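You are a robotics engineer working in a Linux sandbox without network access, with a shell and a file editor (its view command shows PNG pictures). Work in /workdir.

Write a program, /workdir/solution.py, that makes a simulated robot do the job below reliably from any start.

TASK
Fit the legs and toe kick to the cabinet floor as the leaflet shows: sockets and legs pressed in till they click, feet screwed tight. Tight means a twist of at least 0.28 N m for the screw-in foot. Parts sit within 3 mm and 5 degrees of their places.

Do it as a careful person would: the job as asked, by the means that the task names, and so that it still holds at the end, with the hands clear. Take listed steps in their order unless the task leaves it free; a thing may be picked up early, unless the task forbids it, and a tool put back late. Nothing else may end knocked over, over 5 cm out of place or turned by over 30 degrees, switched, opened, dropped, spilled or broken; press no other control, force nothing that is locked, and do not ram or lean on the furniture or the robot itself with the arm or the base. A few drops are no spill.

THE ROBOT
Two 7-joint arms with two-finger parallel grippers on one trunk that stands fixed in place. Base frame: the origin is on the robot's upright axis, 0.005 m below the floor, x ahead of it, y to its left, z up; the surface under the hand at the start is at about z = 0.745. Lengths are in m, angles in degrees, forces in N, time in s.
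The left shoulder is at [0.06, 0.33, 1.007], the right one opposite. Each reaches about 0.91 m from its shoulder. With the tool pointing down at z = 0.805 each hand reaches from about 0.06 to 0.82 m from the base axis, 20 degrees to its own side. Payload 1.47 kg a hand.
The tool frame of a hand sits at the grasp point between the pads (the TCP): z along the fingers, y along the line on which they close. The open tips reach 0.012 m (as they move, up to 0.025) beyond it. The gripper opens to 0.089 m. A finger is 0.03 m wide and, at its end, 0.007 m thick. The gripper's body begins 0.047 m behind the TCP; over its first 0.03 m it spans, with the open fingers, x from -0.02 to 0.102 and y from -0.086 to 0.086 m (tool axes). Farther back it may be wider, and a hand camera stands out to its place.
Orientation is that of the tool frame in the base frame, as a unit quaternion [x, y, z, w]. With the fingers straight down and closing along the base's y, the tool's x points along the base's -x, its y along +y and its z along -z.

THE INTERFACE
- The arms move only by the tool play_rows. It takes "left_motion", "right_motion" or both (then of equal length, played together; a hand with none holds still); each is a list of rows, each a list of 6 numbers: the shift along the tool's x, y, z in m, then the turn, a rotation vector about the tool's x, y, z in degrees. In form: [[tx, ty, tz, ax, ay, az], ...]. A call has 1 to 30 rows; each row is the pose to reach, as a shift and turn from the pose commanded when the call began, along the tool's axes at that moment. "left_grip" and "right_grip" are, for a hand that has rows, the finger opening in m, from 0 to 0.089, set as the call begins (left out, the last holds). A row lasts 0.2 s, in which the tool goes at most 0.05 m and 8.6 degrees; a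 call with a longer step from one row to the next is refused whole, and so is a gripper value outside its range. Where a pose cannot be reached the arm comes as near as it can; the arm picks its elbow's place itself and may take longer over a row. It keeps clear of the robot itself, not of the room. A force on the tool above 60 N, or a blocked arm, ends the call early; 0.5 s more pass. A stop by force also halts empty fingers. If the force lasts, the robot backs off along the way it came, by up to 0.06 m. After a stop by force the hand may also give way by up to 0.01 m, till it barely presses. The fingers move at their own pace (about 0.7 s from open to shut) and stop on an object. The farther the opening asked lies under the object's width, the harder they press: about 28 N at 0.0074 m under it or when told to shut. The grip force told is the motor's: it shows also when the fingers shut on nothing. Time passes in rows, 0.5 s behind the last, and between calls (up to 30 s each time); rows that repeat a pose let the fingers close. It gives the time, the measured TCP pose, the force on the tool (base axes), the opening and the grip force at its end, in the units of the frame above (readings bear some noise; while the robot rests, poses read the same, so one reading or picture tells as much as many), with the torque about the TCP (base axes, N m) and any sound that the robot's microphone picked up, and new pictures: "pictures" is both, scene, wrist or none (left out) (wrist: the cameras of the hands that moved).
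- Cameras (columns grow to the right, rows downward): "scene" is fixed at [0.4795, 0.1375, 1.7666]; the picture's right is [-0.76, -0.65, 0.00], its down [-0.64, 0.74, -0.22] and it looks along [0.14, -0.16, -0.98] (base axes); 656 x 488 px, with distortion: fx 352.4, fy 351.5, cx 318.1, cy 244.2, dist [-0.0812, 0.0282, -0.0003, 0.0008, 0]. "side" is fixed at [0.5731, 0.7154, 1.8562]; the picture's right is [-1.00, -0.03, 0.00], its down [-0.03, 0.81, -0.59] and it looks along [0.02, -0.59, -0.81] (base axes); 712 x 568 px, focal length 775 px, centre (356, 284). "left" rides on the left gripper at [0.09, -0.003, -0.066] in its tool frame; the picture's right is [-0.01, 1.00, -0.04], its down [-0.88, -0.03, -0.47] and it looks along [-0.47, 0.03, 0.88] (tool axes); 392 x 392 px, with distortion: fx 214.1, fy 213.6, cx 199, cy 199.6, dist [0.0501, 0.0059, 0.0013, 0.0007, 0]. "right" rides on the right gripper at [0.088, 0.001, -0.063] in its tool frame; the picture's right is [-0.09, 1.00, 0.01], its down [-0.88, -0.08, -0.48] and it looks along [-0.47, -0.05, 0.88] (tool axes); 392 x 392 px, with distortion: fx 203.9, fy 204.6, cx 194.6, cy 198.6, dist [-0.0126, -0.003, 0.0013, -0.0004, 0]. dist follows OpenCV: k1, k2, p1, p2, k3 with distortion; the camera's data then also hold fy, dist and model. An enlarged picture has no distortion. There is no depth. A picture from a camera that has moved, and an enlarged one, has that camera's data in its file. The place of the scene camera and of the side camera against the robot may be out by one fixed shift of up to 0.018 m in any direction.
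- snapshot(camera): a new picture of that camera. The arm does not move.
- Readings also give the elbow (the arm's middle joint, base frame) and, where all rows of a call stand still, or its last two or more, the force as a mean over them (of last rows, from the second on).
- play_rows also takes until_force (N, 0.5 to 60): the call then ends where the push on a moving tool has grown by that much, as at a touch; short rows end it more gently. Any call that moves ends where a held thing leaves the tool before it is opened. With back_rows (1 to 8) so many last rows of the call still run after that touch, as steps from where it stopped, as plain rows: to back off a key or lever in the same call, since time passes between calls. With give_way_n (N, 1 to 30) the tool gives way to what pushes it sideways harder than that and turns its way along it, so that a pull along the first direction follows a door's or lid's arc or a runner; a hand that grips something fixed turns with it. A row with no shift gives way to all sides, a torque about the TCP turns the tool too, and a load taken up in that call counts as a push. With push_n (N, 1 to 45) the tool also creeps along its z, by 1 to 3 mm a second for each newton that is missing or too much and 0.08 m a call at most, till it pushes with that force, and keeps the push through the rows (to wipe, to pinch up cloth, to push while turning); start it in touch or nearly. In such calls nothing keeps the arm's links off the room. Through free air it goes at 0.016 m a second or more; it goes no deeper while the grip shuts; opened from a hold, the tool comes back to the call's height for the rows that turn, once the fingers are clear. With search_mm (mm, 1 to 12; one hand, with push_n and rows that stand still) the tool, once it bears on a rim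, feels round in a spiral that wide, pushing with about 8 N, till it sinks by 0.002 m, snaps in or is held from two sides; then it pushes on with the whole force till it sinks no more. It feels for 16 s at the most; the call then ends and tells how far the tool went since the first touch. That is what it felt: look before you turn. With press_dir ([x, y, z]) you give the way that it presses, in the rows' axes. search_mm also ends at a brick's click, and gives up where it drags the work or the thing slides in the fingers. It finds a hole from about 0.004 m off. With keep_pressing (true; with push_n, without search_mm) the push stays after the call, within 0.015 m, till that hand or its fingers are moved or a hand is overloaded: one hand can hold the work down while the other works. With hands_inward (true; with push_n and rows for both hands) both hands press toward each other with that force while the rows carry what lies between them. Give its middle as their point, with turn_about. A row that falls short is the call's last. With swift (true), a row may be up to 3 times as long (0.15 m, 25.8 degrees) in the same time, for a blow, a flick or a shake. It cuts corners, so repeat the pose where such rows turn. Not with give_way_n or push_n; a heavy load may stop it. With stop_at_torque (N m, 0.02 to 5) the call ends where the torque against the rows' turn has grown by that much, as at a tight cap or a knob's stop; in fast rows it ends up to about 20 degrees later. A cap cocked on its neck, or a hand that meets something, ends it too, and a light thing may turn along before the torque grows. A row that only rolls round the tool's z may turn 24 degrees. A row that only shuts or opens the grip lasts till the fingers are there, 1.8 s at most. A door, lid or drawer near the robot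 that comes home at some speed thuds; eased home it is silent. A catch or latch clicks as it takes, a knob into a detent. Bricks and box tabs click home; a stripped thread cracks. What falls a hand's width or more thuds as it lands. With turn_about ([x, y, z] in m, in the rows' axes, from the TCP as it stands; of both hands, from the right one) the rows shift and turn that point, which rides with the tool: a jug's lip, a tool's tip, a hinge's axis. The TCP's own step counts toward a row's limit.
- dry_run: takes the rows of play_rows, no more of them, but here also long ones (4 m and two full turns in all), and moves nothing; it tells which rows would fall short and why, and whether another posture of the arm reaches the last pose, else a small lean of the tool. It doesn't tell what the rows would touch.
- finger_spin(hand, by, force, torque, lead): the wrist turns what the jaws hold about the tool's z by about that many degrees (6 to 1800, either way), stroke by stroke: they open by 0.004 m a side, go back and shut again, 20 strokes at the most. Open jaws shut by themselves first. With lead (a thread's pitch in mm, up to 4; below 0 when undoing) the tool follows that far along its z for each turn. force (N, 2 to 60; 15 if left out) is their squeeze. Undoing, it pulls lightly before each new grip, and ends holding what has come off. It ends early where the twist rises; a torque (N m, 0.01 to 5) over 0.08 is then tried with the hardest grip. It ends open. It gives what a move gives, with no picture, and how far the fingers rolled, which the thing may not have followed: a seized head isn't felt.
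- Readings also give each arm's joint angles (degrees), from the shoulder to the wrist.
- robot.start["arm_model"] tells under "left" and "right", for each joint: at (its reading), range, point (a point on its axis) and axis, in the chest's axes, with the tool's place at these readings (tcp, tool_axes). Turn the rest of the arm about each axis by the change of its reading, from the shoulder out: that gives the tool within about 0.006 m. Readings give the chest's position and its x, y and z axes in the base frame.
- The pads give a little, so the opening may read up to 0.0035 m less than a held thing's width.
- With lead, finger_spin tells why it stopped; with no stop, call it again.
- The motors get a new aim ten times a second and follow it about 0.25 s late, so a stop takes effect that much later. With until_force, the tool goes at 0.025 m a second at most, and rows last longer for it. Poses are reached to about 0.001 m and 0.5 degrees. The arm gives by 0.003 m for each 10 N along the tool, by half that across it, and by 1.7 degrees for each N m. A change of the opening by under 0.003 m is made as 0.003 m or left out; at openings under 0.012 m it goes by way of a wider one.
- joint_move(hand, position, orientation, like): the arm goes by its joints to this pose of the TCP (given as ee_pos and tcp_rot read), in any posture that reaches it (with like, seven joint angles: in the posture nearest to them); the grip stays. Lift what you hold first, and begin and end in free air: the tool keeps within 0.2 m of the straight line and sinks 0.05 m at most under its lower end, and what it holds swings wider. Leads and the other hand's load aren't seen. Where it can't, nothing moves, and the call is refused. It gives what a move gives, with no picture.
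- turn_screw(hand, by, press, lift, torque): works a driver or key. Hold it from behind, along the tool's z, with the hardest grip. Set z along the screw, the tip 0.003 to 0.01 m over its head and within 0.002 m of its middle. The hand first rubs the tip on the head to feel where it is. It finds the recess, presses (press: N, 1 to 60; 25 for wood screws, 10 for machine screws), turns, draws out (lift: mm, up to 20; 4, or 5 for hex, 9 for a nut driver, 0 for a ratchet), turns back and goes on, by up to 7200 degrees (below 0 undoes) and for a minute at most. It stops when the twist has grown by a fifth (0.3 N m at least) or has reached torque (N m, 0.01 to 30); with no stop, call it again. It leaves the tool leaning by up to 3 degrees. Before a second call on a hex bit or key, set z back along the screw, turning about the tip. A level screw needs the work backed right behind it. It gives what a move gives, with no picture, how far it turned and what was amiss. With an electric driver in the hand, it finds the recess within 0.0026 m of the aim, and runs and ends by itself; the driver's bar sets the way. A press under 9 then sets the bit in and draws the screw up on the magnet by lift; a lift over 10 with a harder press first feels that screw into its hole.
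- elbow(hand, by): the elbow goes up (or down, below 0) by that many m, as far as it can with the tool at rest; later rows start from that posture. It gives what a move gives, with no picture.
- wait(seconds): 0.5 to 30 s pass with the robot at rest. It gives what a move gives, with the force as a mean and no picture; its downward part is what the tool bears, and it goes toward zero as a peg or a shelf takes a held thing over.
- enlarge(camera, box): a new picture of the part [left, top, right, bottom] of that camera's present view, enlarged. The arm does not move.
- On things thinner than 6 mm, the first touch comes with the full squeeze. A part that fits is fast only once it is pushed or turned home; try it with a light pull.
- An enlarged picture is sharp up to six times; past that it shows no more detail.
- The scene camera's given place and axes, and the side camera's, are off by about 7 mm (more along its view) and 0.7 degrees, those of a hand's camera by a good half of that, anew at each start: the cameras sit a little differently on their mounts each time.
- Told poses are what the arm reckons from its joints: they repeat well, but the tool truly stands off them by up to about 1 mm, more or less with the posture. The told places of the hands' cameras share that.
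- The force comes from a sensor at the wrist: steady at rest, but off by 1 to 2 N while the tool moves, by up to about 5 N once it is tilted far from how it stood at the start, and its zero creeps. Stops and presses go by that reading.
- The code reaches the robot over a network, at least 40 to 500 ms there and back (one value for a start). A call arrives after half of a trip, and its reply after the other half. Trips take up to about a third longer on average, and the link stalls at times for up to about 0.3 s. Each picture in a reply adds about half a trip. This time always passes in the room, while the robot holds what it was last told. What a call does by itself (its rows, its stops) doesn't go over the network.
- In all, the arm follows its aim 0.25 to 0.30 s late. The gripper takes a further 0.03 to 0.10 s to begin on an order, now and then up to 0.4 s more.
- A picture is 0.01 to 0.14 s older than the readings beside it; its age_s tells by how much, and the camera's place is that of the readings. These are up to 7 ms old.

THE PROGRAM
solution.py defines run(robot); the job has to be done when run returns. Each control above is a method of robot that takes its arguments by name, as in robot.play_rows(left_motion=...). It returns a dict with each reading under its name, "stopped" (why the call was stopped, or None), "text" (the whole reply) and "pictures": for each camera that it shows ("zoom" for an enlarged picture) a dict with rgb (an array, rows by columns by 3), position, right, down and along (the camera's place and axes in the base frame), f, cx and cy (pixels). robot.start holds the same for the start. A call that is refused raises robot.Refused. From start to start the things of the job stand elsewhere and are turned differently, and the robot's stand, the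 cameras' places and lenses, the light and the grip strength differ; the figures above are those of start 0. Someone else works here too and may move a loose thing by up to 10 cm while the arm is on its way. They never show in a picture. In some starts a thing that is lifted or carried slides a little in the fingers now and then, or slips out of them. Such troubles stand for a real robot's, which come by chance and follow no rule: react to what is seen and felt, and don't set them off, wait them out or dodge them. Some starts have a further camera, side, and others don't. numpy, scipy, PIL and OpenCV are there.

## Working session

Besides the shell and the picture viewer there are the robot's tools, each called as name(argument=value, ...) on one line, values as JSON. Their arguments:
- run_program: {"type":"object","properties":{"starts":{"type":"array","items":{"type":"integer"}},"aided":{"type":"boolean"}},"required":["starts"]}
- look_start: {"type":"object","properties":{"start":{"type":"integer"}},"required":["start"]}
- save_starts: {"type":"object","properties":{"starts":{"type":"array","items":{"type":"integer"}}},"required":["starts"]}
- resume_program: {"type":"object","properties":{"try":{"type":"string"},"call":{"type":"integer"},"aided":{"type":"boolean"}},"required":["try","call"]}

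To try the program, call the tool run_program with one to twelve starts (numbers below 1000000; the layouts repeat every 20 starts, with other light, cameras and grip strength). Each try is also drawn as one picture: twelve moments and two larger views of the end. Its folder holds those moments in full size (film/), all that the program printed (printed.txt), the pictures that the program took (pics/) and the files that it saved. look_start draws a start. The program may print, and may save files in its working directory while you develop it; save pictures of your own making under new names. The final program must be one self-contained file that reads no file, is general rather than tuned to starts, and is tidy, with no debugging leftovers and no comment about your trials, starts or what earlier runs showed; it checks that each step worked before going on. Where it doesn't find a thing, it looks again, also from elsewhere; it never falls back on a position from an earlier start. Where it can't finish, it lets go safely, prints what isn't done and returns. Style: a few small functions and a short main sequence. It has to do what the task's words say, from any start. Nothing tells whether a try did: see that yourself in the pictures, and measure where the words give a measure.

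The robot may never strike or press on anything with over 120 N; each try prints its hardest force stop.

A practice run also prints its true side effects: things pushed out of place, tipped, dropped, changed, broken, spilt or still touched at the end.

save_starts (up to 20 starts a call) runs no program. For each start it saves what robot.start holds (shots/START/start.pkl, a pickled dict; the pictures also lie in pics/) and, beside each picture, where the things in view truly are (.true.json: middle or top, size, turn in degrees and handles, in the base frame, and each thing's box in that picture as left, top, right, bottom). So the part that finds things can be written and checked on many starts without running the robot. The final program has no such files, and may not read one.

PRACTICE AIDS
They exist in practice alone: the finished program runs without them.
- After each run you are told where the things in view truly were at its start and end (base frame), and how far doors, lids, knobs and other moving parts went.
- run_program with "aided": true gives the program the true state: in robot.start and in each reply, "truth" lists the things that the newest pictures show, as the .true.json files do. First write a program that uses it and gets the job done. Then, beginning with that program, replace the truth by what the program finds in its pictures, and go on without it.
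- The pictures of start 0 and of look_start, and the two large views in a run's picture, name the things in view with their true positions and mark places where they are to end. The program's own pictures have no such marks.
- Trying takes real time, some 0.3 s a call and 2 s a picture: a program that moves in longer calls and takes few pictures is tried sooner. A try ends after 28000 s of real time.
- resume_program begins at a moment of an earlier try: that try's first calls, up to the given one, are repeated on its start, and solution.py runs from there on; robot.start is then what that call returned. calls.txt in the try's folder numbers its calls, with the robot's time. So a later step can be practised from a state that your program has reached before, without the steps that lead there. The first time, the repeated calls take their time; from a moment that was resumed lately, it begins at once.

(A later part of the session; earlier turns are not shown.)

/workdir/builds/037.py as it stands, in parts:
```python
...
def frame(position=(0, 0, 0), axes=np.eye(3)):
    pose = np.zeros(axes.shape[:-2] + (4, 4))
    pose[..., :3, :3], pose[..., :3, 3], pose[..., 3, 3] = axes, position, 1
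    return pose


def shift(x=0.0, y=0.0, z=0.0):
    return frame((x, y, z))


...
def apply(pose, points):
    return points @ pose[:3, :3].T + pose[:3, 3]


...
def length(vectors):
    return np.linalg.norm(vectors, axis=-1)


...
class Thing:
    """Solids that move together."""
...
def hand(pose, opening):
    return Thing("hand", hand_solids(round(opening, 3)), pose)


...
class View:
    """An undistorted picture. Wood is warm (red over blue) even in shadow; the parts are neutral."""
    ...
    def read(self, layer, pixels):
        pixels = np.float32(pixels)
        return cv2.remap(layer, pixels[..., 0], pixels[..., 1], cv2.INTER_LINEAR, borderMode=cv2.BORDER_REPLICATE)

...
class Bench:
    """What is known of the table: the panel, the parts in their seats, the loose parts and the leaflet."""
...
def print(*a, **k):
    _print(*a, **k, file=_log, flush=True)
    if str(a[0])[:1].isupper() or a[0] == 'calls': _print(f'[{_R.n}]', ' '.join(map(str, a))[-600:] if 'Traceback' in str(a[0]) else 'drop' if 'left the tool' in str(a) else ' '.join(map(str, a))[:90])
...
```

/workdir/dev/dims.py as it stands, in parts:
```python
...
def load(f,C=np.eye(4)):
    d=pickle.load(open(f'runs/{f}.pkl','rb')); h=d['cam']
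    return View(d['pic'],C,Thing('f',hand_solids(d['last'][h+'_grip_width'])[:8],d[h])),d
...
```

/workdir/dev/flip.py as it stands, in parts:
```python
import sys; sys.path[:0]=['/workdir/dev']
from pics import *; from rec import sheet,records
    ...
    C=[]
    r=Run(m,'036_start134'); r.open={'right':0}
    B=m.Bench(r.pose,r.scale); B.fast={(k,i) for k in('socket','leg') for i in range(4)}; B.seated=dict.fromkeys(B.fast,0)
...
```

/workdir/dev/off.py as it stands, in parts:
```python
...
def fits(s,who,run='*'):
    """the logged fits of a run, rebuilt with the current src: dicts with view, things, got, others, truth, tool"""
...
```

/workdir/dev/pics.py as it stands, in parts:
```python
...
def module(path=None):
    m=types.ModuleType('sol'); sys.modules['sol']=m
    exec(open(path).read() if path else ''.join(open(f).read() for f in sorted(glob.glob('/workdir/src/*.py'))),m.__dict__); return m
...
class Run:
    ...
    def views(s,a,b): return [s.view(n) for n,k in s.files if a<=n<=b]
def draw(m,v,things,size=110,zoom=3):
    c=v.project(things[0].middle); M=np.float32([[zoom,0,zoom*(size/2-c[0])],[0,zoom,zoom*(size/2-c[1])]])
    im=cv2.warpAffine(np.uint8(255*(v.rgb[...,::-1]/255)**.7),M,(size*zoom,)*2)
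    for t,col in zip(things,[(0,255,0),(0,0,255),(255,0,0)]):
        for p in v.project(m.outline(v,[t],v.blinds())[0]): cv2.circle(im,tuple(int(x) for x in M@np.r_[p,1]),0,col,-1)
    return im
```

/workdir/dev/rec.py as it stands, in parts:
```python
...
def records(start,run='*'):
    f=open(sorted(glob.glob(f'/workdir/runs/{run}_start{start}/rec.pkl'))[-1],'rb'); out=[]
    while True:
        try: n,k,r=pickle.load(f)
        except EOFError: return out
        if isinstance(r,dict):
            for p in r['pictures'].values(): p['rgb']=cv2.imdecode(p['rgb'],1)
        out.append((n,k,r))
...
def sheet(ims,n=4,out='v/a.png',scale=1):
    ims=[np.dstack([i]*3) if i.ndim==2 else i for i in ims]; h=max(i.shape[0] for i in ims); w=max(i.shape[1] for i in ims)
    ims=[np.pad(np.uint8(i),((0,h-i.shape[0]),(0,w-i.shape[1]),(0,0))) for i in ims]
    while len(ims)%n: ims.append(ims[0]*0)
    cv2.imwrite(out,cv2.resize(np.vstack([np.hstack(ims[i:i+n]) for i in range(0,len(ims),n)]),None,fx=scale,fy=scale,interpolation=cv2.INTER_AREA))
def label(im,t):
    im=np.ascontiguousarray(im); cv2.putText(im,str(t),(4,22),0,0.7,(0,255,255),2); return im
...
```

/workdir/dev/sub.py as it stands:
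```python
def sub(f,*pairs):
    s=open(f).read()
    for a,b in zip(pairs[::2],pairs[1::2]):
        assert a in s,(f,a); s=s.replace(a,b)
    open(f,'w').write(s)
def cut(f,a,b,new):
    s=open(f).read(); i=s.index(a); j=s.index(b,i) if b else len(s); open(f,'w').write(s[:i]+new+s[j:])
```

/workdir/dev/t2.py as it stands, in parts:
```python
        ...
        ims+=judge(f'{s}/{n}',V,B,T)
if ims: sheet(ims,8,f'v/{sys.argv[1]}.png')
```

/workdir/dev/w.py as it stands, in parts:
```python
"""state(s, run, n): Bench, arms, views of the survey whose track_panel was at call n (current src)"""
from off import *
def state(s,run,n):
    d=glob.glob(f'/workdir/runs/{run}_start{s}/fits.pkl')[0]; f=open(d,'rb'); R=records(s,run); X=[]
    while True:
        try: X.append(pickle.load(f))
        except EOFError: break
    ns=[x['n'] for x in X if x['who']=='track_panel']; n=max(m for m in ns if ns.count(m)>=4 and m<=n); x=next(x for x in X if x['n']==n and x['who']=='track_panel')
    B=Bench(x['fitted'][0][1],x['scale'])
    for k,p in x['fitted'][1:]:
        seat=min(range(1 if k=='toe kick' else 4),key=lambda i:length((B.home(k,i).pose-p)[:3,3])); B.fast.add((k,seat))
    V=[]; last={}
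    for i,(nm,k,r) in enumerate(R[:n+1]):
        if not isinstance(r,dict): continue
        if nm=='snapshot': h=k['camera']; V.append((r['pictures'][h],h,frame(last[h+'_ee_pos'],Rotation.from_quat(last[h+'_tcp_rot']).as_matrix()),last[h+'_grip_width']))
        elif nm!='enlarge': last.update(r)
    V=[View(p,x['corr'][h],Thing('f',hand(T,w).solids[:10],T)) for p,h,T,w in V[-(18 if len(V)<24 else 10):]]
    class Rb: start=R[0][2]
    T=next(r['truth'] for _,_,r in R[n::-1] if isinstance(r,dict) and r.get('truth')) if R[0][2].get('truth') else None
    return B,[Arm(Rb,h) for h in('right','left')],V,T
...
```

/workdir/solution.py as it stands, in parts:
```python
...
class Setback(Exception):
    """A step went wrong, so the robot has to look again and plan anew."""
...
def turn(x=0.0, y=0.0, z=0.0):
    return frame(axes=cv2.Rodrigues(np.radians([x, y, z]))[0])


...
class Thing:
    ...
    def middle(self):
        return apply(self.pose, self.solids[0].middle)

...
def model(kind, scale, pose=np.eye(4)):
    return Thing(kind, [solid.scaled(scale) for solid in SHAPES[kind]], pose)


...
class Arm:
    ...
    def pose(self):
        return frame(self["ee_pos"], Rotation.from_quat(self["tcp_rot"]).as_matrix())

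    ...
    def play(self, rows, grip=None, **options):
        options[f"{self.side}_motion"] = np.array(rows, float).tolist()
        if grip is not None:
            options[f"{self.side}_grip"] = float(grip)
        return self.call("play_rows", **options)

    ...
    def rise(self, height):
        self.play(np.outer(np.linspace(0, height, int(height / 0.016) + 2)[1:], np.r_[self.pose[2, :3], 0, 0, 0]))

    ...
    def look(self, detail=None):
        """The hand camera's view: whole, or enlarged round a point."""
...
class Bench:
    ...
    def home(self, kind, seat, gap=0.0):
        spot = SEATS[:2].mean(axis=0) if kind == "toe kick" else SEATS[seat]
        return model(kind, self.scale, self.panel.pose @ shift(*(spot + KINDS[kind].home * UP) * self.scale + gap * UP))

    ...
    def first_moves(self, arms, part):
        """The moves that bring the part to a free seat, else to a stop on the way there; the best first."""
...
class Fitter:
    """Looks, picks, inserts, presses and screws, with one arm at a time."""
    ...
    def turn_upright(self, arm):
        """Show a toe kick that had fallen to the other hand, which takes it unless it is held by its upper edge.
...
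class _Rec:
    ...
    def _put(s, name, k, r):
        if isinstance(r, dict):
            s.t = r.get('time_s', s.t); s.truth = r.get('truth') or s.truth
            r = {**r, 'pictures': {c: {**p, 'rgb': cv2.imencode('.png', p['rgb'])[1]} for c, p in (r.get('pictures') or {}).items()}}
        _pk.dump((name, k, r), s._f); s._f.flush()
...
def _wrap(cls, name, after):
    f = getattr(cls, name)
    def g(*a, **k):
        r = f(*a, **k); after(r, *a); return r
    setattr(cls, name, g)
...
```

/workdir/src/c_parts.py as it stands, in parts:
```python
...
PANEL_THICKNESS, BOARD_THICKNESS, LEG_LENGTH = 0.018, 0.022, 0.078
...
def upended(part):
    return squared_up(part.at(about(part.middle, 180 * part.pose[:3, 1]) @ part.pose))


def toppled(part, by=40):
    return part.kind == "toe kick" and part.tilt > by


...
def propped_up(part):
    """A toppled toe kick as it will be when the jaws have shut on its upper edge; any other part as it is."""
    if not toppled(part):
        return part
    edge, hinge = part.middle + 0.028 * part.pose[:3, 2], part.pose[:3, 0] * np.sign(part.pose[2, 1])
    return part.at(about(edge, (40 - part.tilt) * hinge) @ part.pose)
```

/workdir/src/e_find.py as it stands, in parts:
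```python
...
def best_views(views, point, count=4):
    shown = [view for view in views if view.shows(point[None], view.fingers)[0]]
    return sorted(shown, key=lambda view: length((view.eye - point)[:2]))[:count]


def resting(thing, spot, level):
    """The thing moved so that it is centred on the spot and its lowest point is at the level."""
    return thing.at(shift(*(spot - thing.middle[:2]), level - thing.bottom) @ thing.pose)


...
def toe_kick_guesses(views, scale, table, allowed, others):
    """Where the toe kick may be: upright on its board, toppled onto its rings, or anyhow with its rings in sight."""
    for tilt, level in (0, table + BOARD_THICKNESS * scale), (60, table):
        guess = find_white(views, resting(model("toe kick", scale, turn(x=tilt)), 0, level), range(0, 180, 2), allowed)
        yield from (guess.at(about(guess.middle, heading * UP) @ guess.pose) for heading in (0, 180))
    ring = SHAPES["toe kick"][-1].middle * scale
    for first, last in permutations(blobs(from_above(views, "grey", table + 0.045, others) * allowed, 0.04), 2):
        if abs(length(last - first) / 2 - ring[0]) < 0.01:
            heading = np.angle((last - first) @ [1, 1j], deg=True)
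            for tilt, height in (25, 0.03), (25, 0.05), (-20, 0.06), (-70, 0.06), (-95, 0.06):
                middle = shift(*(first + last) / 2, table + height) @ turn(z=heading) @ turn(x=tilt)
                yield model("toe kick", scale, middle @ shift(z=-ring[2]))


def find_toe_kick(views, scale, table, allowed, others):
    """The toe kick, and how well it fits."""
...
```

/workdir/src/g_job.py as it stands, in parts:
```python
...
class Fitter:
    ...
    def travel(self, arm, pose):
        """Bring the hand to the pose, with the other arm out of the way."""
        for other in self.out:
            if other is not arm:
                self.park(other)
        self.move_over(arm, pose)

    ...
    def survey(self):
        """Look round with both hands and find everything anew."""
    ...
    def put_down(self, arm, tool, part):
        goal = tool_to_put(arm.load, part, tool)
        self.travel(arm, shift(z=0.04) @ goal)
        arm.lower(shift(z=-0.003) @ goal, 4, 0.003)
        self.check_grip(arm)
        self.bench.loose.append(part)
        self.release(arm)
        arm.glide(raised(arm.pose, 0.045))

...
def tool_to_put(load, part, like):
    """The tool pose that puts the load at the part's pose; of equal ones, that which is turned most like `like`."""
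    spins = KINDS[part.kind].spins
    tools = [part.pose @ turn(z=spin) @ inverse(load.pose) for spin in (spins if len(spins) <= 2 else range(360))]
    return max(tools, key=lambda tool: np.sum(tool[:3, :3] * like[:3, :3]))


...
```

run_program(starts=[134,43,49,8,1,120], aided=true)

```text
start 134: the program ran to its end; ended at 561 s after 248 calls; force stops 0; side effects: none; picture: runs/037_start134/film.png
truly, at the start (base frame, m): cabinet floor panel middle [0.469, 0.07, 0.758], turned -87.0 degrees; toe kick middle [0.664, 0.075, 0.814], turned -90.0 degrees; leg socket middle [0.553, 0.405, 0.779], turned 79.0 degrees; leg socket middle [0.531, 0.3, 0.779], turned 79.0 degrees; leg socket middle [0.355, 0.429, 0.767], turned -133.0 degrees; leg socket middle [0.368, 0.33, 0.767], turned -113.0 degrees; cabinet leg middle [0.582, -0.163, 0.793], turned 160.0 degrees; cabinet leg middle [0.49, -0.345, 0.766], turned 88.0 degrees; cabinet leg middle [0.732, -0.153, 0.766], turned -82.0 degrees; cabinet leg middle [0.747, -0.255, 0.766], turned 165.0 degrees; screw-in foot middle [0.419, -0.151, 0.774], turned 6.0 degrees; screw-in foot middle [0.413, -0.244, 0.774], turned -16.0 degrees; screw-in foot middle [0.51, -0.157, 0.774], turned -45.0 degrees; screw-in foot middle [0.608, -0.362, 0.768], turned 73.0 degrees; leg parts board middle [0.517, -0.204, 0.76], turned -94.0 degrees; leg socket parts board middle [0.496, 0.362, 0.76], turned -101.0 degrees
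truly, at the end (base frame, m): cabinet floor panel middle [0.469, 0.07, 0.758], turned -87.0 degrees; toe kick middle [0.482, 0.072, 0.799], turned 91.0 degrees; leg socket middle [0.553, 0.405, 0.779], turned 79.0 degrees; leg socket middle [0.531, 0.3, 0.779], turned 79.0 degrees; leg socket middle [0.355, 0.429, 0.767], turned -133.0 degrees; leg socket middle [0.368, 0.33, 0.767], turned -113.0 degrees; cabinet leg middle [0.582, -0.163, 0.793], turned 160.0 degrees; cabinet leg middle [0.49, -0.345, 0.766], turned 88.0 degrees; cabinet leg middle [0.732, -0.153, 0.766], turned -82.0 degrees; cabinet leg middle [0.747, -0.255, 0.766], turned 165.0 degrees; screw-in foot middle [0.419, -0.151, 0.774], turned 6.0 degrees; screw-in foot middle [0.413, -0.244, 0.774], turned -16.0 degrees; screw-in foot middle [0.51, -0.157, 0.774], turned -45.0 degrees; screw-in foot middle [0.608, -0.362, 0.768], turned 73.0 degrees; leg socket parts board middle [0.496, 0.362, 0.76], turned -101.0 degrees; leg parts board middle [0.517, -0.204, 0.76], turned -94.0 degrees
[57] Found [(0, array([-0.3,  0.1,  0.3]))] 0
[67] Hover left true tilt 0 err [ 1.2 -0.3  0.3]
[67] Mode toppled
[102] Found [(24, array([ 0.5,  0.3, -0.4]))] 24
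[118] Refit 0.43 0.73 err [ 0.4 -0.2  1.2]
[124] Hover left true tilt 0 err [0.5 0.4 1.1]
[124] Mode upside
[130] Refit 0.43 0.73 err [-0.2  0.5  1.3]
[178] Found [] 156
[178] Setback: no toe kick found that can be brought to a free seat
[208] Found [] 156
[208] Setback: no toe kick found that can be brought to a free seat
[248] Found [] 156
[248] Setback: no toe kick found that can be brought to a free seat
[248] calls 248 sim 560.2 real 1211 cpu 467

start 43: the program ran to its end; ended at 368 s after 181 calls; force stops 0; side effects: none; picture: runs/037_start43/film.png
truly, at the start (base frame, m): cabinet floor panel middle [0.441, 0.01, 0.739], turned -92.0 degrees; toe kick middle [0.653, -0.017, 0.795], turned 81.0 degrees; leg socket middle [0.508, 0.345, 0.76], turned 104.0 degrees; leg socket middle [0.534, 0.244, 0.76], turned 104.0 degrees; leg socket middle [0.421, 0.323, 0.76], turned 104.0 degrees; leg socket middle [0.371, 0.212, 0.748], turned 90.0 degrees; cabinet leg middle [0.535, -0.252, 0.773], turned 130.0 degrees; cabinet leg middle [0.46, -0.445, 0.747], turned 168.0 degrees; cabinet leg middle [0.691, -0.394, 0.747], turned 84.0 degrees; cabinet leg middle [0.599, -0.34, 0.773], turned 164.0 degrees; screw-in foot middle [0.376, -0.258, 0.755], turned -47.0 degrees; screw-in foot middle [0.38, -0.349, 0.755], turned -61.0 degrees; screw-in foot middle [0.464, -0.255, 0.755], turned -61.0 degrees; screw-in foot middle [0.532, -0.413, 0.749], turned -11.0 degrees; leg parts board middle [0.476, -0.299, 0.741], turned -88.0 degrees; toe kick parts board middle [0.658, -0.011, 0.748], turned -99.0 degrees
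truly, at the end (base frame, m): cabinet floor panel middle [0.441, 0.01, 0.739], turned -92.0 degrees; toe kick middle [0.518, 0.005, 0.779], turned 95.0 degrees; leg socket middle [0.508, 0.345, 0.76], turned 104.0 degrees; leg socket middle [0.534, 0.244, 0.76], turned 104.0 degrees; leg socket middle [0.421, 0.323, 0.76], turned 104.0 degrees; leg socket middle [0.371, 0.212, 0.748], turned 90.0 degrees; cabinet leg middle [0.535, -0.252, 0.773], turned 130.0 degrees; cabinet leg middle [0.46, -0.445, 0.747], turned 168.0 degrees; cabinet leg middle [0.691, -0.394, 0.747], turned 84.0 degrees; cabinet leg middle [0.599, -0.34, 0.773], turned 164.0 degrees; screw-in foot middle [0.376, -0.258, 0.755], turned -47.0 degrees; screw-in foot middle [0.38, -0.349, 0.755], turned -61.0 degrees; screw-in foot middle [0.464, -0.255, 0.755], turned -61.0 degrees; screw-in foot middle [0.532, -0.413, 0.749], turned -11.0 degrees; leg socket parts board middle [0.477, 0.284, 0.741], turned -76.0 degrees; toe kick parts board middle [0.658, -0.011, 0.748], turned -99.0 degrees
[56] Found [(0, array([ 0.6, -0. ,  0.1]))] 0
[65] Hover left true tilt 0 err [-0.5  0.5  0.4]
[65] Mode upside
[72] Refit 0.44 0.71 err [ 1.1 -0.5 -0.3]
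[119] Found [] 156
[119] Setback: no toe kick found that can be brought to a free seat
[150] Found [] 156
[150] Setback: no toe kick found that can be brought to a free seat
[181] Found [] 156
[181] Setback: no toe kick found that can be brought to a free seat
[181] calls 181 sim 367.9 real 840 cpu 305

start 49: the program ran to its end; ended at 454 s after 186 calls; force stops 0; side effects: none; picture: runs/037_start49/film.png
truly, at the start (base frame, m): cabinet floor panel middle [0.491, -0.044, 0.743], turned -103.0 degrees; toe kick middle [0.685, -0.109, 0.797], turned -96.0 degrees; leg socket middle [0.6, 0.257, 0.764], turned 71.0 degrees; leg socket middle [0.568, 0.16, 0.764], turned 71.0 degrees; leg socket middle [0.516, 0.285, 0.764], turned 71.0 degrees; leg socket middle [0.406, 0.178, 0.752], turned 70.0 degrees; cabinet leg middle [0.551, -0.318, 0.777], turned 90.0 degrees; cabinet leg middle [0.541, -0.407, 0.777], turned -58.0 degrees; cabinet leg middle [0.606, -0.525, 0.751], turned -68.0 degrees; cabinet leg middle [0.707, -0.362, 0.751], turned -38.0 degrees; screw-in foot middle [0.396, -0.3, 0.759], turned 65.0 degrees; screw-in foot middle [0.386, -0.389, 0.759], turned 150.0 degrees; screw-in foot middle [0.471, -0.24, 0.753], turned 4.0 degrees; screw-in foot middle [0.454, -0.487, 0.753], turned 133.0 degrees; leg parts board middle [0.487, -0.356, 0.745], turned -97.0 degrees; toe kick parts board middle [0.7, -0.11, 0.752], turned -96.0 degrees
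truly, at the end (base frame, m): cabinet floor panel middle [0.491, -0.044, 0.743], turned -103.0 degrees; toe kick middle [0.629, -0.066, 0.789], turned -97.0 degrees; leg socket middle [0.6, 0.257, 0.764], turned 71.0 degrees; leg socket middle [0.568, 0.16, 0.764], turned 71.0 degrees; leg socket middle [0.516, 0.285, 0.764], turned 71.0 degrees; leg socket middle [0.406, 0.178, 0.752], turned 70.0 degrees; cabinet leg middle [0.551, -0.318, 0.777], turned 90.0 degrees; cabinet leg middle [0.541, -0.407, 0.777], turned -58.0 degrees; cabinet leg middle [0.606, -0.525, 0.751], turned -68.0 degrees; cabinet leg middle [0.707, -0.362, 0.751], turned -38.0 degrees; screw-in foot middle [0.396, -0.3, 0.759], turned 65.0 degrees; screw-in foot middle [0.386, -0.389, 0.759], turned 150.0 degrees; screw-in foot middle [0.471, -0.24, 0.753], turned 4.0 degrees; screw-in foot middle [0.454, -0.487, 0.753], turned 133.0 degrees; toe kick parts board middle [0.7, -0.11, 0.752], turned -96.0 degrees; cabinet leg leaflet middle [0.929, -0.066, 0.867], turned -94.0 degrees
[65] Found [(0, array([0.3, 0.1, 0.3]))] 0
[75] Hover right true tilt 0 err [0.5 0.5 0.5]
[75] Mode toppled
[115] Found [] 39
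[115] Setback: no toe kick found that can be brought to a free seat
[156] Found [(39, array([ 0.7, -0.6,  0.8]))] 39
[172] Refit 0.41 0.7 err [ 1.2 -0.4 -0.2]
[179] Hover right true tilt 0 err [ 0.8  0.1 -1.1]
[179] Mode flat
[185] OUT OF REACH 185
[186] OUT OF REACH 186
[186] Traceback (most recent call last):
  File "solution.py", line 1557, in run
    try: _run(_R)
         ~~~~^^^^
  File "solution.py", line 1595, in _run
    arm.load = None; arm.grip(OPEN); arm.glide(raised(arm.pose, 0.06), 0.005)
                                     ~~~~~~~~~^^^^^^^^^^^^^^^^^^^^^^^^^^^^^^^
  File "solution.py", line 548, in glide
    raise Setback("a pose is out of reach")
<run_path>.Setback: a pose is out of reach

[186] calls 186 sim 453.9 real 1052 cpu 425

start 8: the program ran to its end; ended at 153 s after 78 calls; force stops 0; side effects: none; picture: runs/037_start8/film.png
truly, at the start (base frame, m): cabinet floor panel middle [0.435, 0.011, 0.754], turned -93.0 degrees; toe kick middle [0.644, -0.007, 0.809], turned -95.0 degrees; leg socket middle [0.55, 0.334, 0.775], turned 61.0 degrees; leg socket middle [0.5, 0.243, 0.775], turned 61.0 degrees; leg socket middle [0.471, 0.377, 0.775], turned 61.0 degrees; leg socket middle [0.421, 0.286, 0.775], turned 61.0 degrees; cabinet leg middle [0.519, -0.243, 0.788], turned 20.0 degrees; cabinet leg middle [0.499, -0.331, 0.788], turned -10.0 degrees; cabinet leg middle [0.687, -0.29, 0.762], turned 8.0 degrees; cabinet leg middle [0.669, -0.41, 0.762], turned 156.0 degrees; screw-in foot middle [0.364, -0.209, 0.77], turned -53.0 degrees; screw-in foot middle [0.345, -0.297, 0.77], turned -38.0 degrees; screw-in foot middle [0.45, -0.228, 0.77], turned 77.0 degrees; screw-in foot middle [0.506, -0.425,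 0.764], turned 157.0 degrees; leg parts board middle [0.45, -0.274, 0.756], turned -102.0 degrees; leg socket parts board middle [0.486, 0.31, 0.756], turned -119.0 degrees
truly, at the end (base frame, m): cabinet floor panel middle [0.435, 0.011, 0.754], turned -93.0 degrees; toe kick middle [0.594, 0.011, 0.801], turned -90.0 degrees; leg socket middle [0.55, 0.334, 0.775], turned 61.0 degrees; leg socket middle [0.5, 0.243, 0.775], turned 61.0 degrees; leg socket middle [0.471, 0.377, 0.775], turned 61.0 degrees; leg socket middle [0.421, 0.286, 0.775], turned 61.0 degrees; cabinet leg middle [0.519, -0.243, 0.788], turned 20.0 degrees; cabinet leg middle [0.499, -0.331, 0.788], turned -10.0 degrees; cabinet leg middle [0.687, -0.29, 0.762], turned 8.0 degrees; cabinet leg middle [0.669, -0.41, 0.762], turned 156.0 degrees; screw-in foot middle [0.364, -0.209, 0.77], turned -53.0 degrees; screw-in foot middle [0.345, -0.297, 0.77], turned -38.0 degrees; screw-in foot middle [0.45, -0.228, 0.77], turned 77.0 degrees; screw-in foot middle [0.506, -0.425, 0.764], turned 157.0 degrees; toe kick parts board middle [0.659, -0.008, 0.763], turned -95.0 degrees; cabinet leg leaflet middle [0.885, -0.067, 0.877], turned -98.0 degrees
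[58] Found [(0, array([0.3, 0.6, 0.3]))] 0
[70] Hover right true tilt 1 err [-0.3 -0.2 -0.4]
[70] Mode flat
[77] OUT OF REACH 77
[78] OUT OF REACH 78
[78] Traceback (most recent call last):
  File "solution.py", line 1557, in run
    try: _run(_R)
         ~~~~^^^^
  File "solution.py", line 1595, in _run
    arm.load = None; arm.grip(OPEN); arm.glide(raised(arm.pose, 0.06), 0.005)
                                     ~~~~~~~~~^^^^^^^^^^^^^^^^^^^^^^^^^^^^^^^
  File "solution.py", line 548, in glide
    raise Setback("a pose is out of reach")
<run_path>.Setback: a pose is out of reach

[78] calls 78 sim 153.1 real 277 cpu 60

start 1: the program ran to its end; ended at 537 s after 240 calls; force stops 0; side effects: none; picture: runs/037_start1/film.png
truly, at the start (base frame, m): cabinet floor panel middle [0.361, 0.011, 0.755], turned -178.0 degrees; toe kick middle [0.563, 0.045, 0.812], turned -82.0 degrees; leg socket middle [0.422, 0.376, 0.777], turned 94.0 degrees; leg socket middle [0.461, 0.224, 0.777], turned -131.0 degrees; leg socket middle [0.33, 0.369, 0.777], turned 94.0 degrees; leg socket middle [0.25, 0.257, 0.764], turned 21.0 degrees; cabinet leg middle [0.46, -0.203, 0.79], turned -62.0 degrees; cabinet leg middle [0.366, -0.419, 0.764], turned 51.0 degrees; cabinet leg middle [0.519, -0.362, 0.764], turned -12.0 degrees; cabinet leg middle [0.583, -0.184, 0.764], turned 76.0 degrees; screw-in foot middle [0.298, -0.205, 0.772], turned -82.0 degrees; screw-in foot middle [0.299, -0.297, 0.772], turned 118.0 degrees; screw-in foot middle [0.388, -0.204, 0.772], turned -45.0 degrees; screw-in foot middle [0.39, -0.296, 0.772], turned 93.0 degrees; leg parts board middle [0.399, -0.25, 0.757], turned -89.0 degrees; toe kick parts board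 middle [0.578, 0.047, 0.765], turned -82.0 degrees
truly, at the end (base frame, m): cabinet floor panel middle [0.361, 0.011, 0.755], turned -178.0 degrees; toe kick middle [0.357, -0.137, 0.802], turned -179.0 degrees; leg socket middle [0.422, 0.376, 0.777], turned 94.0 degrees; leg socket middle [0.461, 0.224, 0.777], turned -131.0 degrees; leg socket middle [0.33, 0.369, 0.777], turned 94.0 degrees; leg socket middle [0.25, 0.257, 0.764], turned 21.0 degrees; cabinet leg middle [0.46, -0.206, 0.792], turned -60.0 degrees; cabinet leg middle [0.366, -0.419, 0.764], turned 51.0 degrees; cabinet leg middle [0.519, -0.362, 0.764], turned -12.0 degrees; cabinet leg middle [0.583, -0.184, 0.764], turned 76.0 degrees; screw-in foot middle [0.298, -0.206, 0.772], turned -81.0 degrees; screw-in foot middle [0.3, -0.297, 0.772], turned 118.0 degrees; screw-in foot middle [0.389, -0.205, 0.772], turned -44.0 degrees; screw-in foot middle [0.39, -0.296, 0.772], turned 93.0 degrees; leg parts board middle [0.399, -0.25, 0.757], turned -89.0 degrees; toe kick parts board middle [0.578, 0.047, 0.765], turned -82.0 degrees
[57] Found [(0, array([-0.2,  0.3,  1.1]))] 0
[66] Hover left true tilt 0 err [0.3 0.5 0.9]
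[66] Mode toppled
[110] Found [(39, array([-0.3, -0.3,  2.1]))] 39
[126] Refit 0.27 0.57 err [ 0.2 -0.6 -0.2]
[133] Hover right true tilt 0 err [ 0.6 -1.6  0.7]
[133] Mode upside
[140] Refit 0.33 0.57 err [ 0.4 -0.6 -0.3]
[199] Found [(32, array([-0.7, -0.4, 18.2]))] 156
[215] Refit 0.57 0.33 err [-1.4 -1.7  0.3]
[232] Hover left true tilt 0 err [-1.4 -0.1  0.2]
[232] Mode flat
[239] OUT OF REACH 239
[240] OUT OF REACH 240
[240] Traceback (most recent call last):
  File "solution.py", line 1557, in run
    try: _run(_R)
         ~~~~^^^^
  File "solution.py", line 1595, in _run
    arm.load = None; arm.grip(OPEN); arm.glide(raised(arm.pose, 0.06), 0.005)
                                     ~~~~~~~~~^^^^^^^^^^^^^^^^^^^^^^^^^^^^^^^
  File "solution.py", line 548, in glide
    raise Setback("a pose is out of reach")
<run_path>.Setback: a pose is out of reach

[240] calls 240 sim 537.4 real 1011 cpu 307

start 120: the program ran to its end; ended at 547 s after 259 calls; force stops 0; side effects: none; picture: runs/037_start120/film.png
truly, at the start (base frame, m): cabinet floor panel middle [0.521, -0.009, 0.754], turned 180.0 degrees; toe kick middle [0.723, -0.021, 0.81], turned -98.0 degrees; leg socket middle [0.565, 0.294, 0.775], turned 86.0 degrees; leg socket middle [0.557, 0.187, 0.775], turned 86.0 degrees; leg socket middle [0.473, 0.3, 0.775], turned 86.0 degrees; leg socket middle [0.465, 0.194, 0.775], turned 86.0 degrees; cabinet leg middle [0.581, -0.273, 0.789], turned -148.0 degrees; cabinet leg middle [0.572, -0.364, 0.789], turned 157.0 degrees; cabinet leg middle [0.7, -0.273, 0.785], turned -85.0 degrees; cabinet leg middle [0.79, -0.346, 0.762], turned -152.0 degrees; screw-in foot middle [0.421, -0.256, 0.77], turned -57.0 degrees; screw-in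 foot middle [0.411, -0.347, 0.77], turned 114.0 degrees; screw-in foot middle [0.51, -0.265, 0.77], turned 157.0 degrees; screw-in foot middle [0.509, -0.443, 0.764], turned 48.0 degrees; leg parts board middle [0.515, -0.312, 0.756], turned -96.0 degrees; leg socket parts board middle [0.515, 0.244, 0.756], turned -94.0 degrees
truly, at the end (base frame, m): cabinet floor panel middle [0.521, -0.009, 0.754], turned 180.0 degrees; toe kick middle [0.521, -0.075, 0.795], turned -1.0 degrees; leg socket middle [0.565, 0.294, 0.775], turned 86.0 degrees; leg socket middle [0.557, 0.187, 0.775], turned 86.0 degrees; leg socket middle [0.473, 0.3, 0.775], turned 86.0 degrees; leg socket middle [0.465, 0.194, 0.775], turned 86.0 degrees; cabinet leg middle [0.581, -0.273, 0.789], turned -148.0 degrees; cabinet leg middle [0.572, -0.364, 0.789], turned 157.0 degrees; cabinet leg middle [0.7, -0.273, 0.785], turned -85.0 degrees; cabinet leg middle [0.79, -0.346, 0.762], turned -152.0 degrees; screw-in foot middle [0.421, -0.256, 0.77], turned -57.0 degrees; screw-in foot middle [0.411, -0.347, 0.77], turned 114.0 degrees; screw-in foot middle [0.51, -0.265, 0.77], turned 157.0 degrees; screw-in foot middle [0.509, -0.443, 0.764], turned 48.0 degrees; toe kick parts board middle [0.737, -0.022, 0.763], turned -98.0 degrees; leg parts board middle [0.515, -0.312, 0.756], turned -96.0 degrees
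[57] Found [(0, array([0.2, 0.2, 0.4]))] 0
[70] Hover right true tilt 0 err [1.1 0.  0.3]
[70] Mode toppled
[102] Found [(24, array([0.4, 0.6, 1.1]))] 24
[116] Refit 0.35 0.64 err [-1.   0.1 -0.6]
[124] Hover left true tilt 0 err [-0.3 -0.4 -1.3]
[124] Mode upside
[132] Refit 0.34 0.64 err [-0.3 -0.8 -0.4]
[193] Found [(32, array([ 0.4,  1.3, 17.6]))] 156
[197] Setback: the toe kick is not where it was
[225] Found [] 156
[225] Setback: no toe kick found that can be brought to a free seat
[256] Found [(0, array([ 2.3, 20.7, -9.9]))] 156
[259] Setback: the toe kick is not where it was
[259] calls 259 sim 546.5 real 1116 cpu 408
```

```bash
cd /workdir; python - <<'E'
import sys; sys.path[:0]=['/workdir/dev']
from sub import *
sub('src/c_parts.py','''    """A toppled toe kick as it will be when the jaws have shut on its upper edge; any other part as it is."""
''','''    """A toppled toe kick as if the jaws had shut on its higher edge, taken for its top; any other part as it is."""
    part = upended(part) if toppled(part, 90) else part
''')
sub('src/g_job.py','''        goal = tool_to_put(arm.load, part, tool)
        self.travel(arm, shift(z=0.04) @ goal)''','''        goal = tool if toppled(part, 8) else tool_to_put(arm.load, part, tool)
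        self.travel(arm, shift(z=0.04) @ goal)''')
sub('src/e_find.py','''(0, table + BOARD_THICKNESS * scale), (60, table):''','''(0, table + BOARD_THICKNESS * scale), (40, table), (60, table), (120, table), (150, table):''',
'(25, 0.03), (25, 0.05), (-20, 0.06), (-70, 0.06), (-95, 0.06):','(25, 0.03), (25, 0.05), (155, 0.03), (-20, 0.06), (-70, 0.06), (-95, 0.06):')
E
cat > dev/kfind.py <<'E'
import sys; sys.path[:0]=['/workdir/dev']
from pics import *; from rec import sheet,records,label
import re,time
m=module(); globals().update({k:v for k,v in m.__dict__.items() if k[0]!='_'}); np.set_printoptions(precision=0,suppress=True,linewidth=170)
class Got(Exception): pass
def args(B,V):
    f=m.find_toe_kick
    def g(*a): raise Got(a)
    m.find_toe_kick=g
    try: B.survey(V)
    except Got as e: return e.args[0]
    finally: m.find_toe_kick=f
if not os.path.exists('/tmp/kf.pkl'):
    C=[]; src=open('dev/w.py').read().replace('from off import *',''); exec(src)
    r=Run(m,'036_start134'); r.open={'right':0}
    for a,b in (492,512),(711,732):
        B=Bench(r.pose,r.scale); B.fast={(k,i) for k in('socket','leg') for i in range(4)}; C.append((f'134/{a}',args(B,r.views(a,b)),None))
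    cases=[('037',134,102),('037',134,178),('037',134,208),('037',43,119),('037',43,150),('037',49,115),('037',120,225),('037',120,256),('037',120,102)]
    for s in 41,42,43,45,47,49:
        L=open(f'runs/025_start{s}/log.txt').read(); cases.append(('025',s,int(re.search(r'chaos toe kick.*?\[(\d+)\] survey',L,re.S)[1])))
    for run,s,n in cases:
        B,A,V,_=state(s,run,n); T=[t for _,_,x in records(s,run)[:n+1] if isinstance(x,dict) for t in x.get('truth') or [] if t['name']=='toe kick'][-1]
        C.append((f'{s}/{n}',args(B,V),T))
    for s in range(1,9):
        R=records(s,'024'); V=[]; last={}
        B,A,_,_=state(s,'024',len(R)); corr=pickle.load(open(f'runs/024_start{s}/fits.pkl','rb'))['corr']
        for nm,k,x in R:
            if not isinstance(x,dict): continue
            if nm=='snapshot': h=k['camera']; V.append((x['pictures'][h],h,frame(last[h+'_ee_pos'],Rotation.from_quat(last[h+'_tcp_rot']).as_matrix()),last[h+'_grip_width']))
            else: last.update(x)
        V=[View(p,corr[h],Thing('f',hand(T,w).solids[:10],T)) for p,h,T,w in V[-10:]]
        C.append((f'024:{s}',args(B,V),[t for _,_,x in R if isinstance(x,dict) for t in x.get('truth') or [] if t['name']=='toe kick'][-1]))
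    os.makedirs('/tmp/kf',exist_ok=True)
    for i,c in enumerate(C): pickle.dump(c,open(f'/tmp/kf/{i}.pkl','wb'))
    pickle.dump(len(C),open('/tmp/kf.pkl','wb')); sys.exit()
ims=[]
for i in eval(sys.argv[2]):
    tag,a,T=pickle.load(open(f'/tmp/kf/{i}.pkl','rb')); t0=time.time(); p,sh=m.find_toe_kick(*a)
    e=length(np.array(T['centre'])-apply(p.pose,np.array([0,.01325,.042])*a[1]))*1e3 if T else 0
    ok=sh>.33 and e<6 and abs(p.tilt-(T['tilt'] if T else 125))<12
    print(i,tag,'ok' if ok else 'BAD',f'{sh:.2f} t{p.tilt:.0f}/{T and T["tilt"]} e{e:.0f} {time.time()-t0:.0f}s',end='; ',flush=True)
    if not ok: ims+=[label(draw(m,v,[p],280,1),i) for v in best_views(a[0],p.middle,3)]
if ims: sheet(ims,6,f'v/{sys.argv[1]}.png')
E
python dev/kfind.py; dev/two.sh dev/kfind.py "range(0,25,2)" "range(1,25,2)"
```

```text
0 134/492 BAD 0.38 t62/None e0 37s; 1 134/711 ok 0.48 t128/None e0 38s; 2 134/102 ok 0.52 t24/24 e1 19s; 3 134/178 ok 0.44 t156/156 e1 22s; 4 134/208 ok 0.34 t156/156 e1 21s; 5 43/119 BAD 0.30 t64/156 e397 22s; 6 43/150 BAD 0.25 t123/156 e496 18s; 7 49/115 ok 0.41 t39/39 e1 20s; 8 120/225 ok 0.55 t156/156 e1 17s; 9 120/256 ok 0.60 t156/156 e2 14s; 10 120/102 ok 0.63 t24/24 e1 2s; 12 42/324 ok 0.52 t24/24 e1 21s; 11 41/424 ok 0.52 t68/68 e2 22s; 13 43/370 ok 0.56 t93/93 e1 20s; 14 45/344 ok 0.55 t24/24 e1 21s; 15 47/489 ok 0.67 t70/70 e1 4s; 17 024:1 ok 0.57 t69/68 e1 22s; 19 024:3 ok 0.78 t0/0 e1 1s; 16 49/414 ok 0.51 t71/71 e1 28s; 18 024:2 ok 0.64 t70/70 e2 4s; 20 024:4 ok 0.60 t76/76 e1 11s; 21 024:5 BAD 0.48 t113/57 e8 17s; 22 024:6 ok 0.50 t69/68 e1 17s; 23 024:7 BAD 0.44 t112/57 e9 22s; 24 024:8 ok 0.35 t156/156 e1 15s; 
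```

```bash
cd /workdir && python - <<'E'
import sys; sys.path[:0]=['/workdir/dev']
from sub import *
sub('src/e_find.py','(60, table), (120, table), ','(60, table), ',
'"""Where the toe kick may be: upright on its board, toppled onto its rings, or anyhow with its rings in sight."""','"""Where the toe kick may be: upright on its board, fallen onto its rings, or anyhow with its rings in sight."""')
E
cat > dev/handover.py <<'E'

# ======== experiment: lay the toe kick down badly, recover it, insert it
_unf = Bench.unfinished
Bench.unfinished = lambda s: [p for p in _unf(s) if p[1] < 2 and p[0] != 'foot']
Bench.missing = lambda s, kind: (1 if kind == 'toe kick' else 4) - sum(k == kind for k, _ in s.seated) > sum(p.kind == kind for p in s.loose)
_ss = Bench.search_seats
Bench.search_seats = lambda s, v: _ss(s, v)
def _nm(s, arms, kind):
    M = [m[0] for p in s.loose if p.kind == kind and (m := s.first_moves(arms, p))]
    if not M: raise Setback('no move ' + kind)
    return min(M, key=lambda m: m.cost)
Bench.next_move = _nm
_K = [None]; _put = _Rec._put
def _p2(s, name, k, r):
    _put(s, name, k, r); _K[0] = ([x for x in s.truth if x['name'] == 'toe kick'] or _K)[0]
_Rec._put = _p2
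def _err(p):
    return ((np.array(_K[0]['centre']) - apply(p.pose, np.array([0, .01325, .042]) * _F[0].bench.scale)) @ p.pose[:3, :3] * 1e3).round()
_wrap(Fitter, 'survey', lambda r, f: print('Found', *[f'{p.tilt:.0f} {_err(p)}' for p in f.bench.loose if p.kind == 'toe kick'], 'true', _K[0]['tilt']))
_refit = refit_toe_kick; _cheat = [0]; _modes = []
def refit_toe_kick(view, part, holder):
    p = _refit(view, part, holder)
    return upended(p) if _cheat[0] else p
_rel = Fitter.release
def _release(f, arm):
    b = f.bench
    if arm.load.kind != 'toe kick' or ('toe kick', 0) not in b.seated: return _rel(f, arm)
    rng = np.random.default_rng(_R.n)
    if not _modes: _modes.extend(['end', *rng.permutation(['upside', 'drop', 'drop']), 'flat'])
    arm.look(); mode = _modes.pop(); print('Inserted', arm.side, 'tilt', _K[0]['tilt'], _err(b.home('toe kick', 0)), 'next', mode)
    if mode == 'end': return _rel(f, arm)
    del b.seated['toe kick', 0]; b.failed = []; arm.rise(0.06)
    if mode == 'upside':
        _cheat[0] = 1
        try: arm = f.turn_upright(arm)
        finally: _cheat[0] = 0
    p = model('toe kick', b.scale, turn(z=-90 + rng.uniform(-10, 10) + 180 * (mode == 'flat' and rng.random() < .5)) @ turn(x=dict(flat=-22, upside=20, drop=0)[mode]))
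    p = resting(p, b.panel.middle[:2] + [rng.uniform(0.17, 0.21) if mode != 'drop' else rng.uniform(0.1, 0.2), 0], b.table + (0.04 if mode != 'drop' else rng.uniform(0.06, 0.12)))
    f.travel(arm, tool_to_put(arm.load, p, arm.pose)); arm.load = None; arm.play(np.zeros((6, 6)), 0.024 if mode == 'drop' else 0.06, until_force=40)
    raise Setback('laid down')
Fitter.release = _release
ROUNDS = 12
E
./build.sh && cat dev/handover.py >> solution.py
```

```text
(no output)
```

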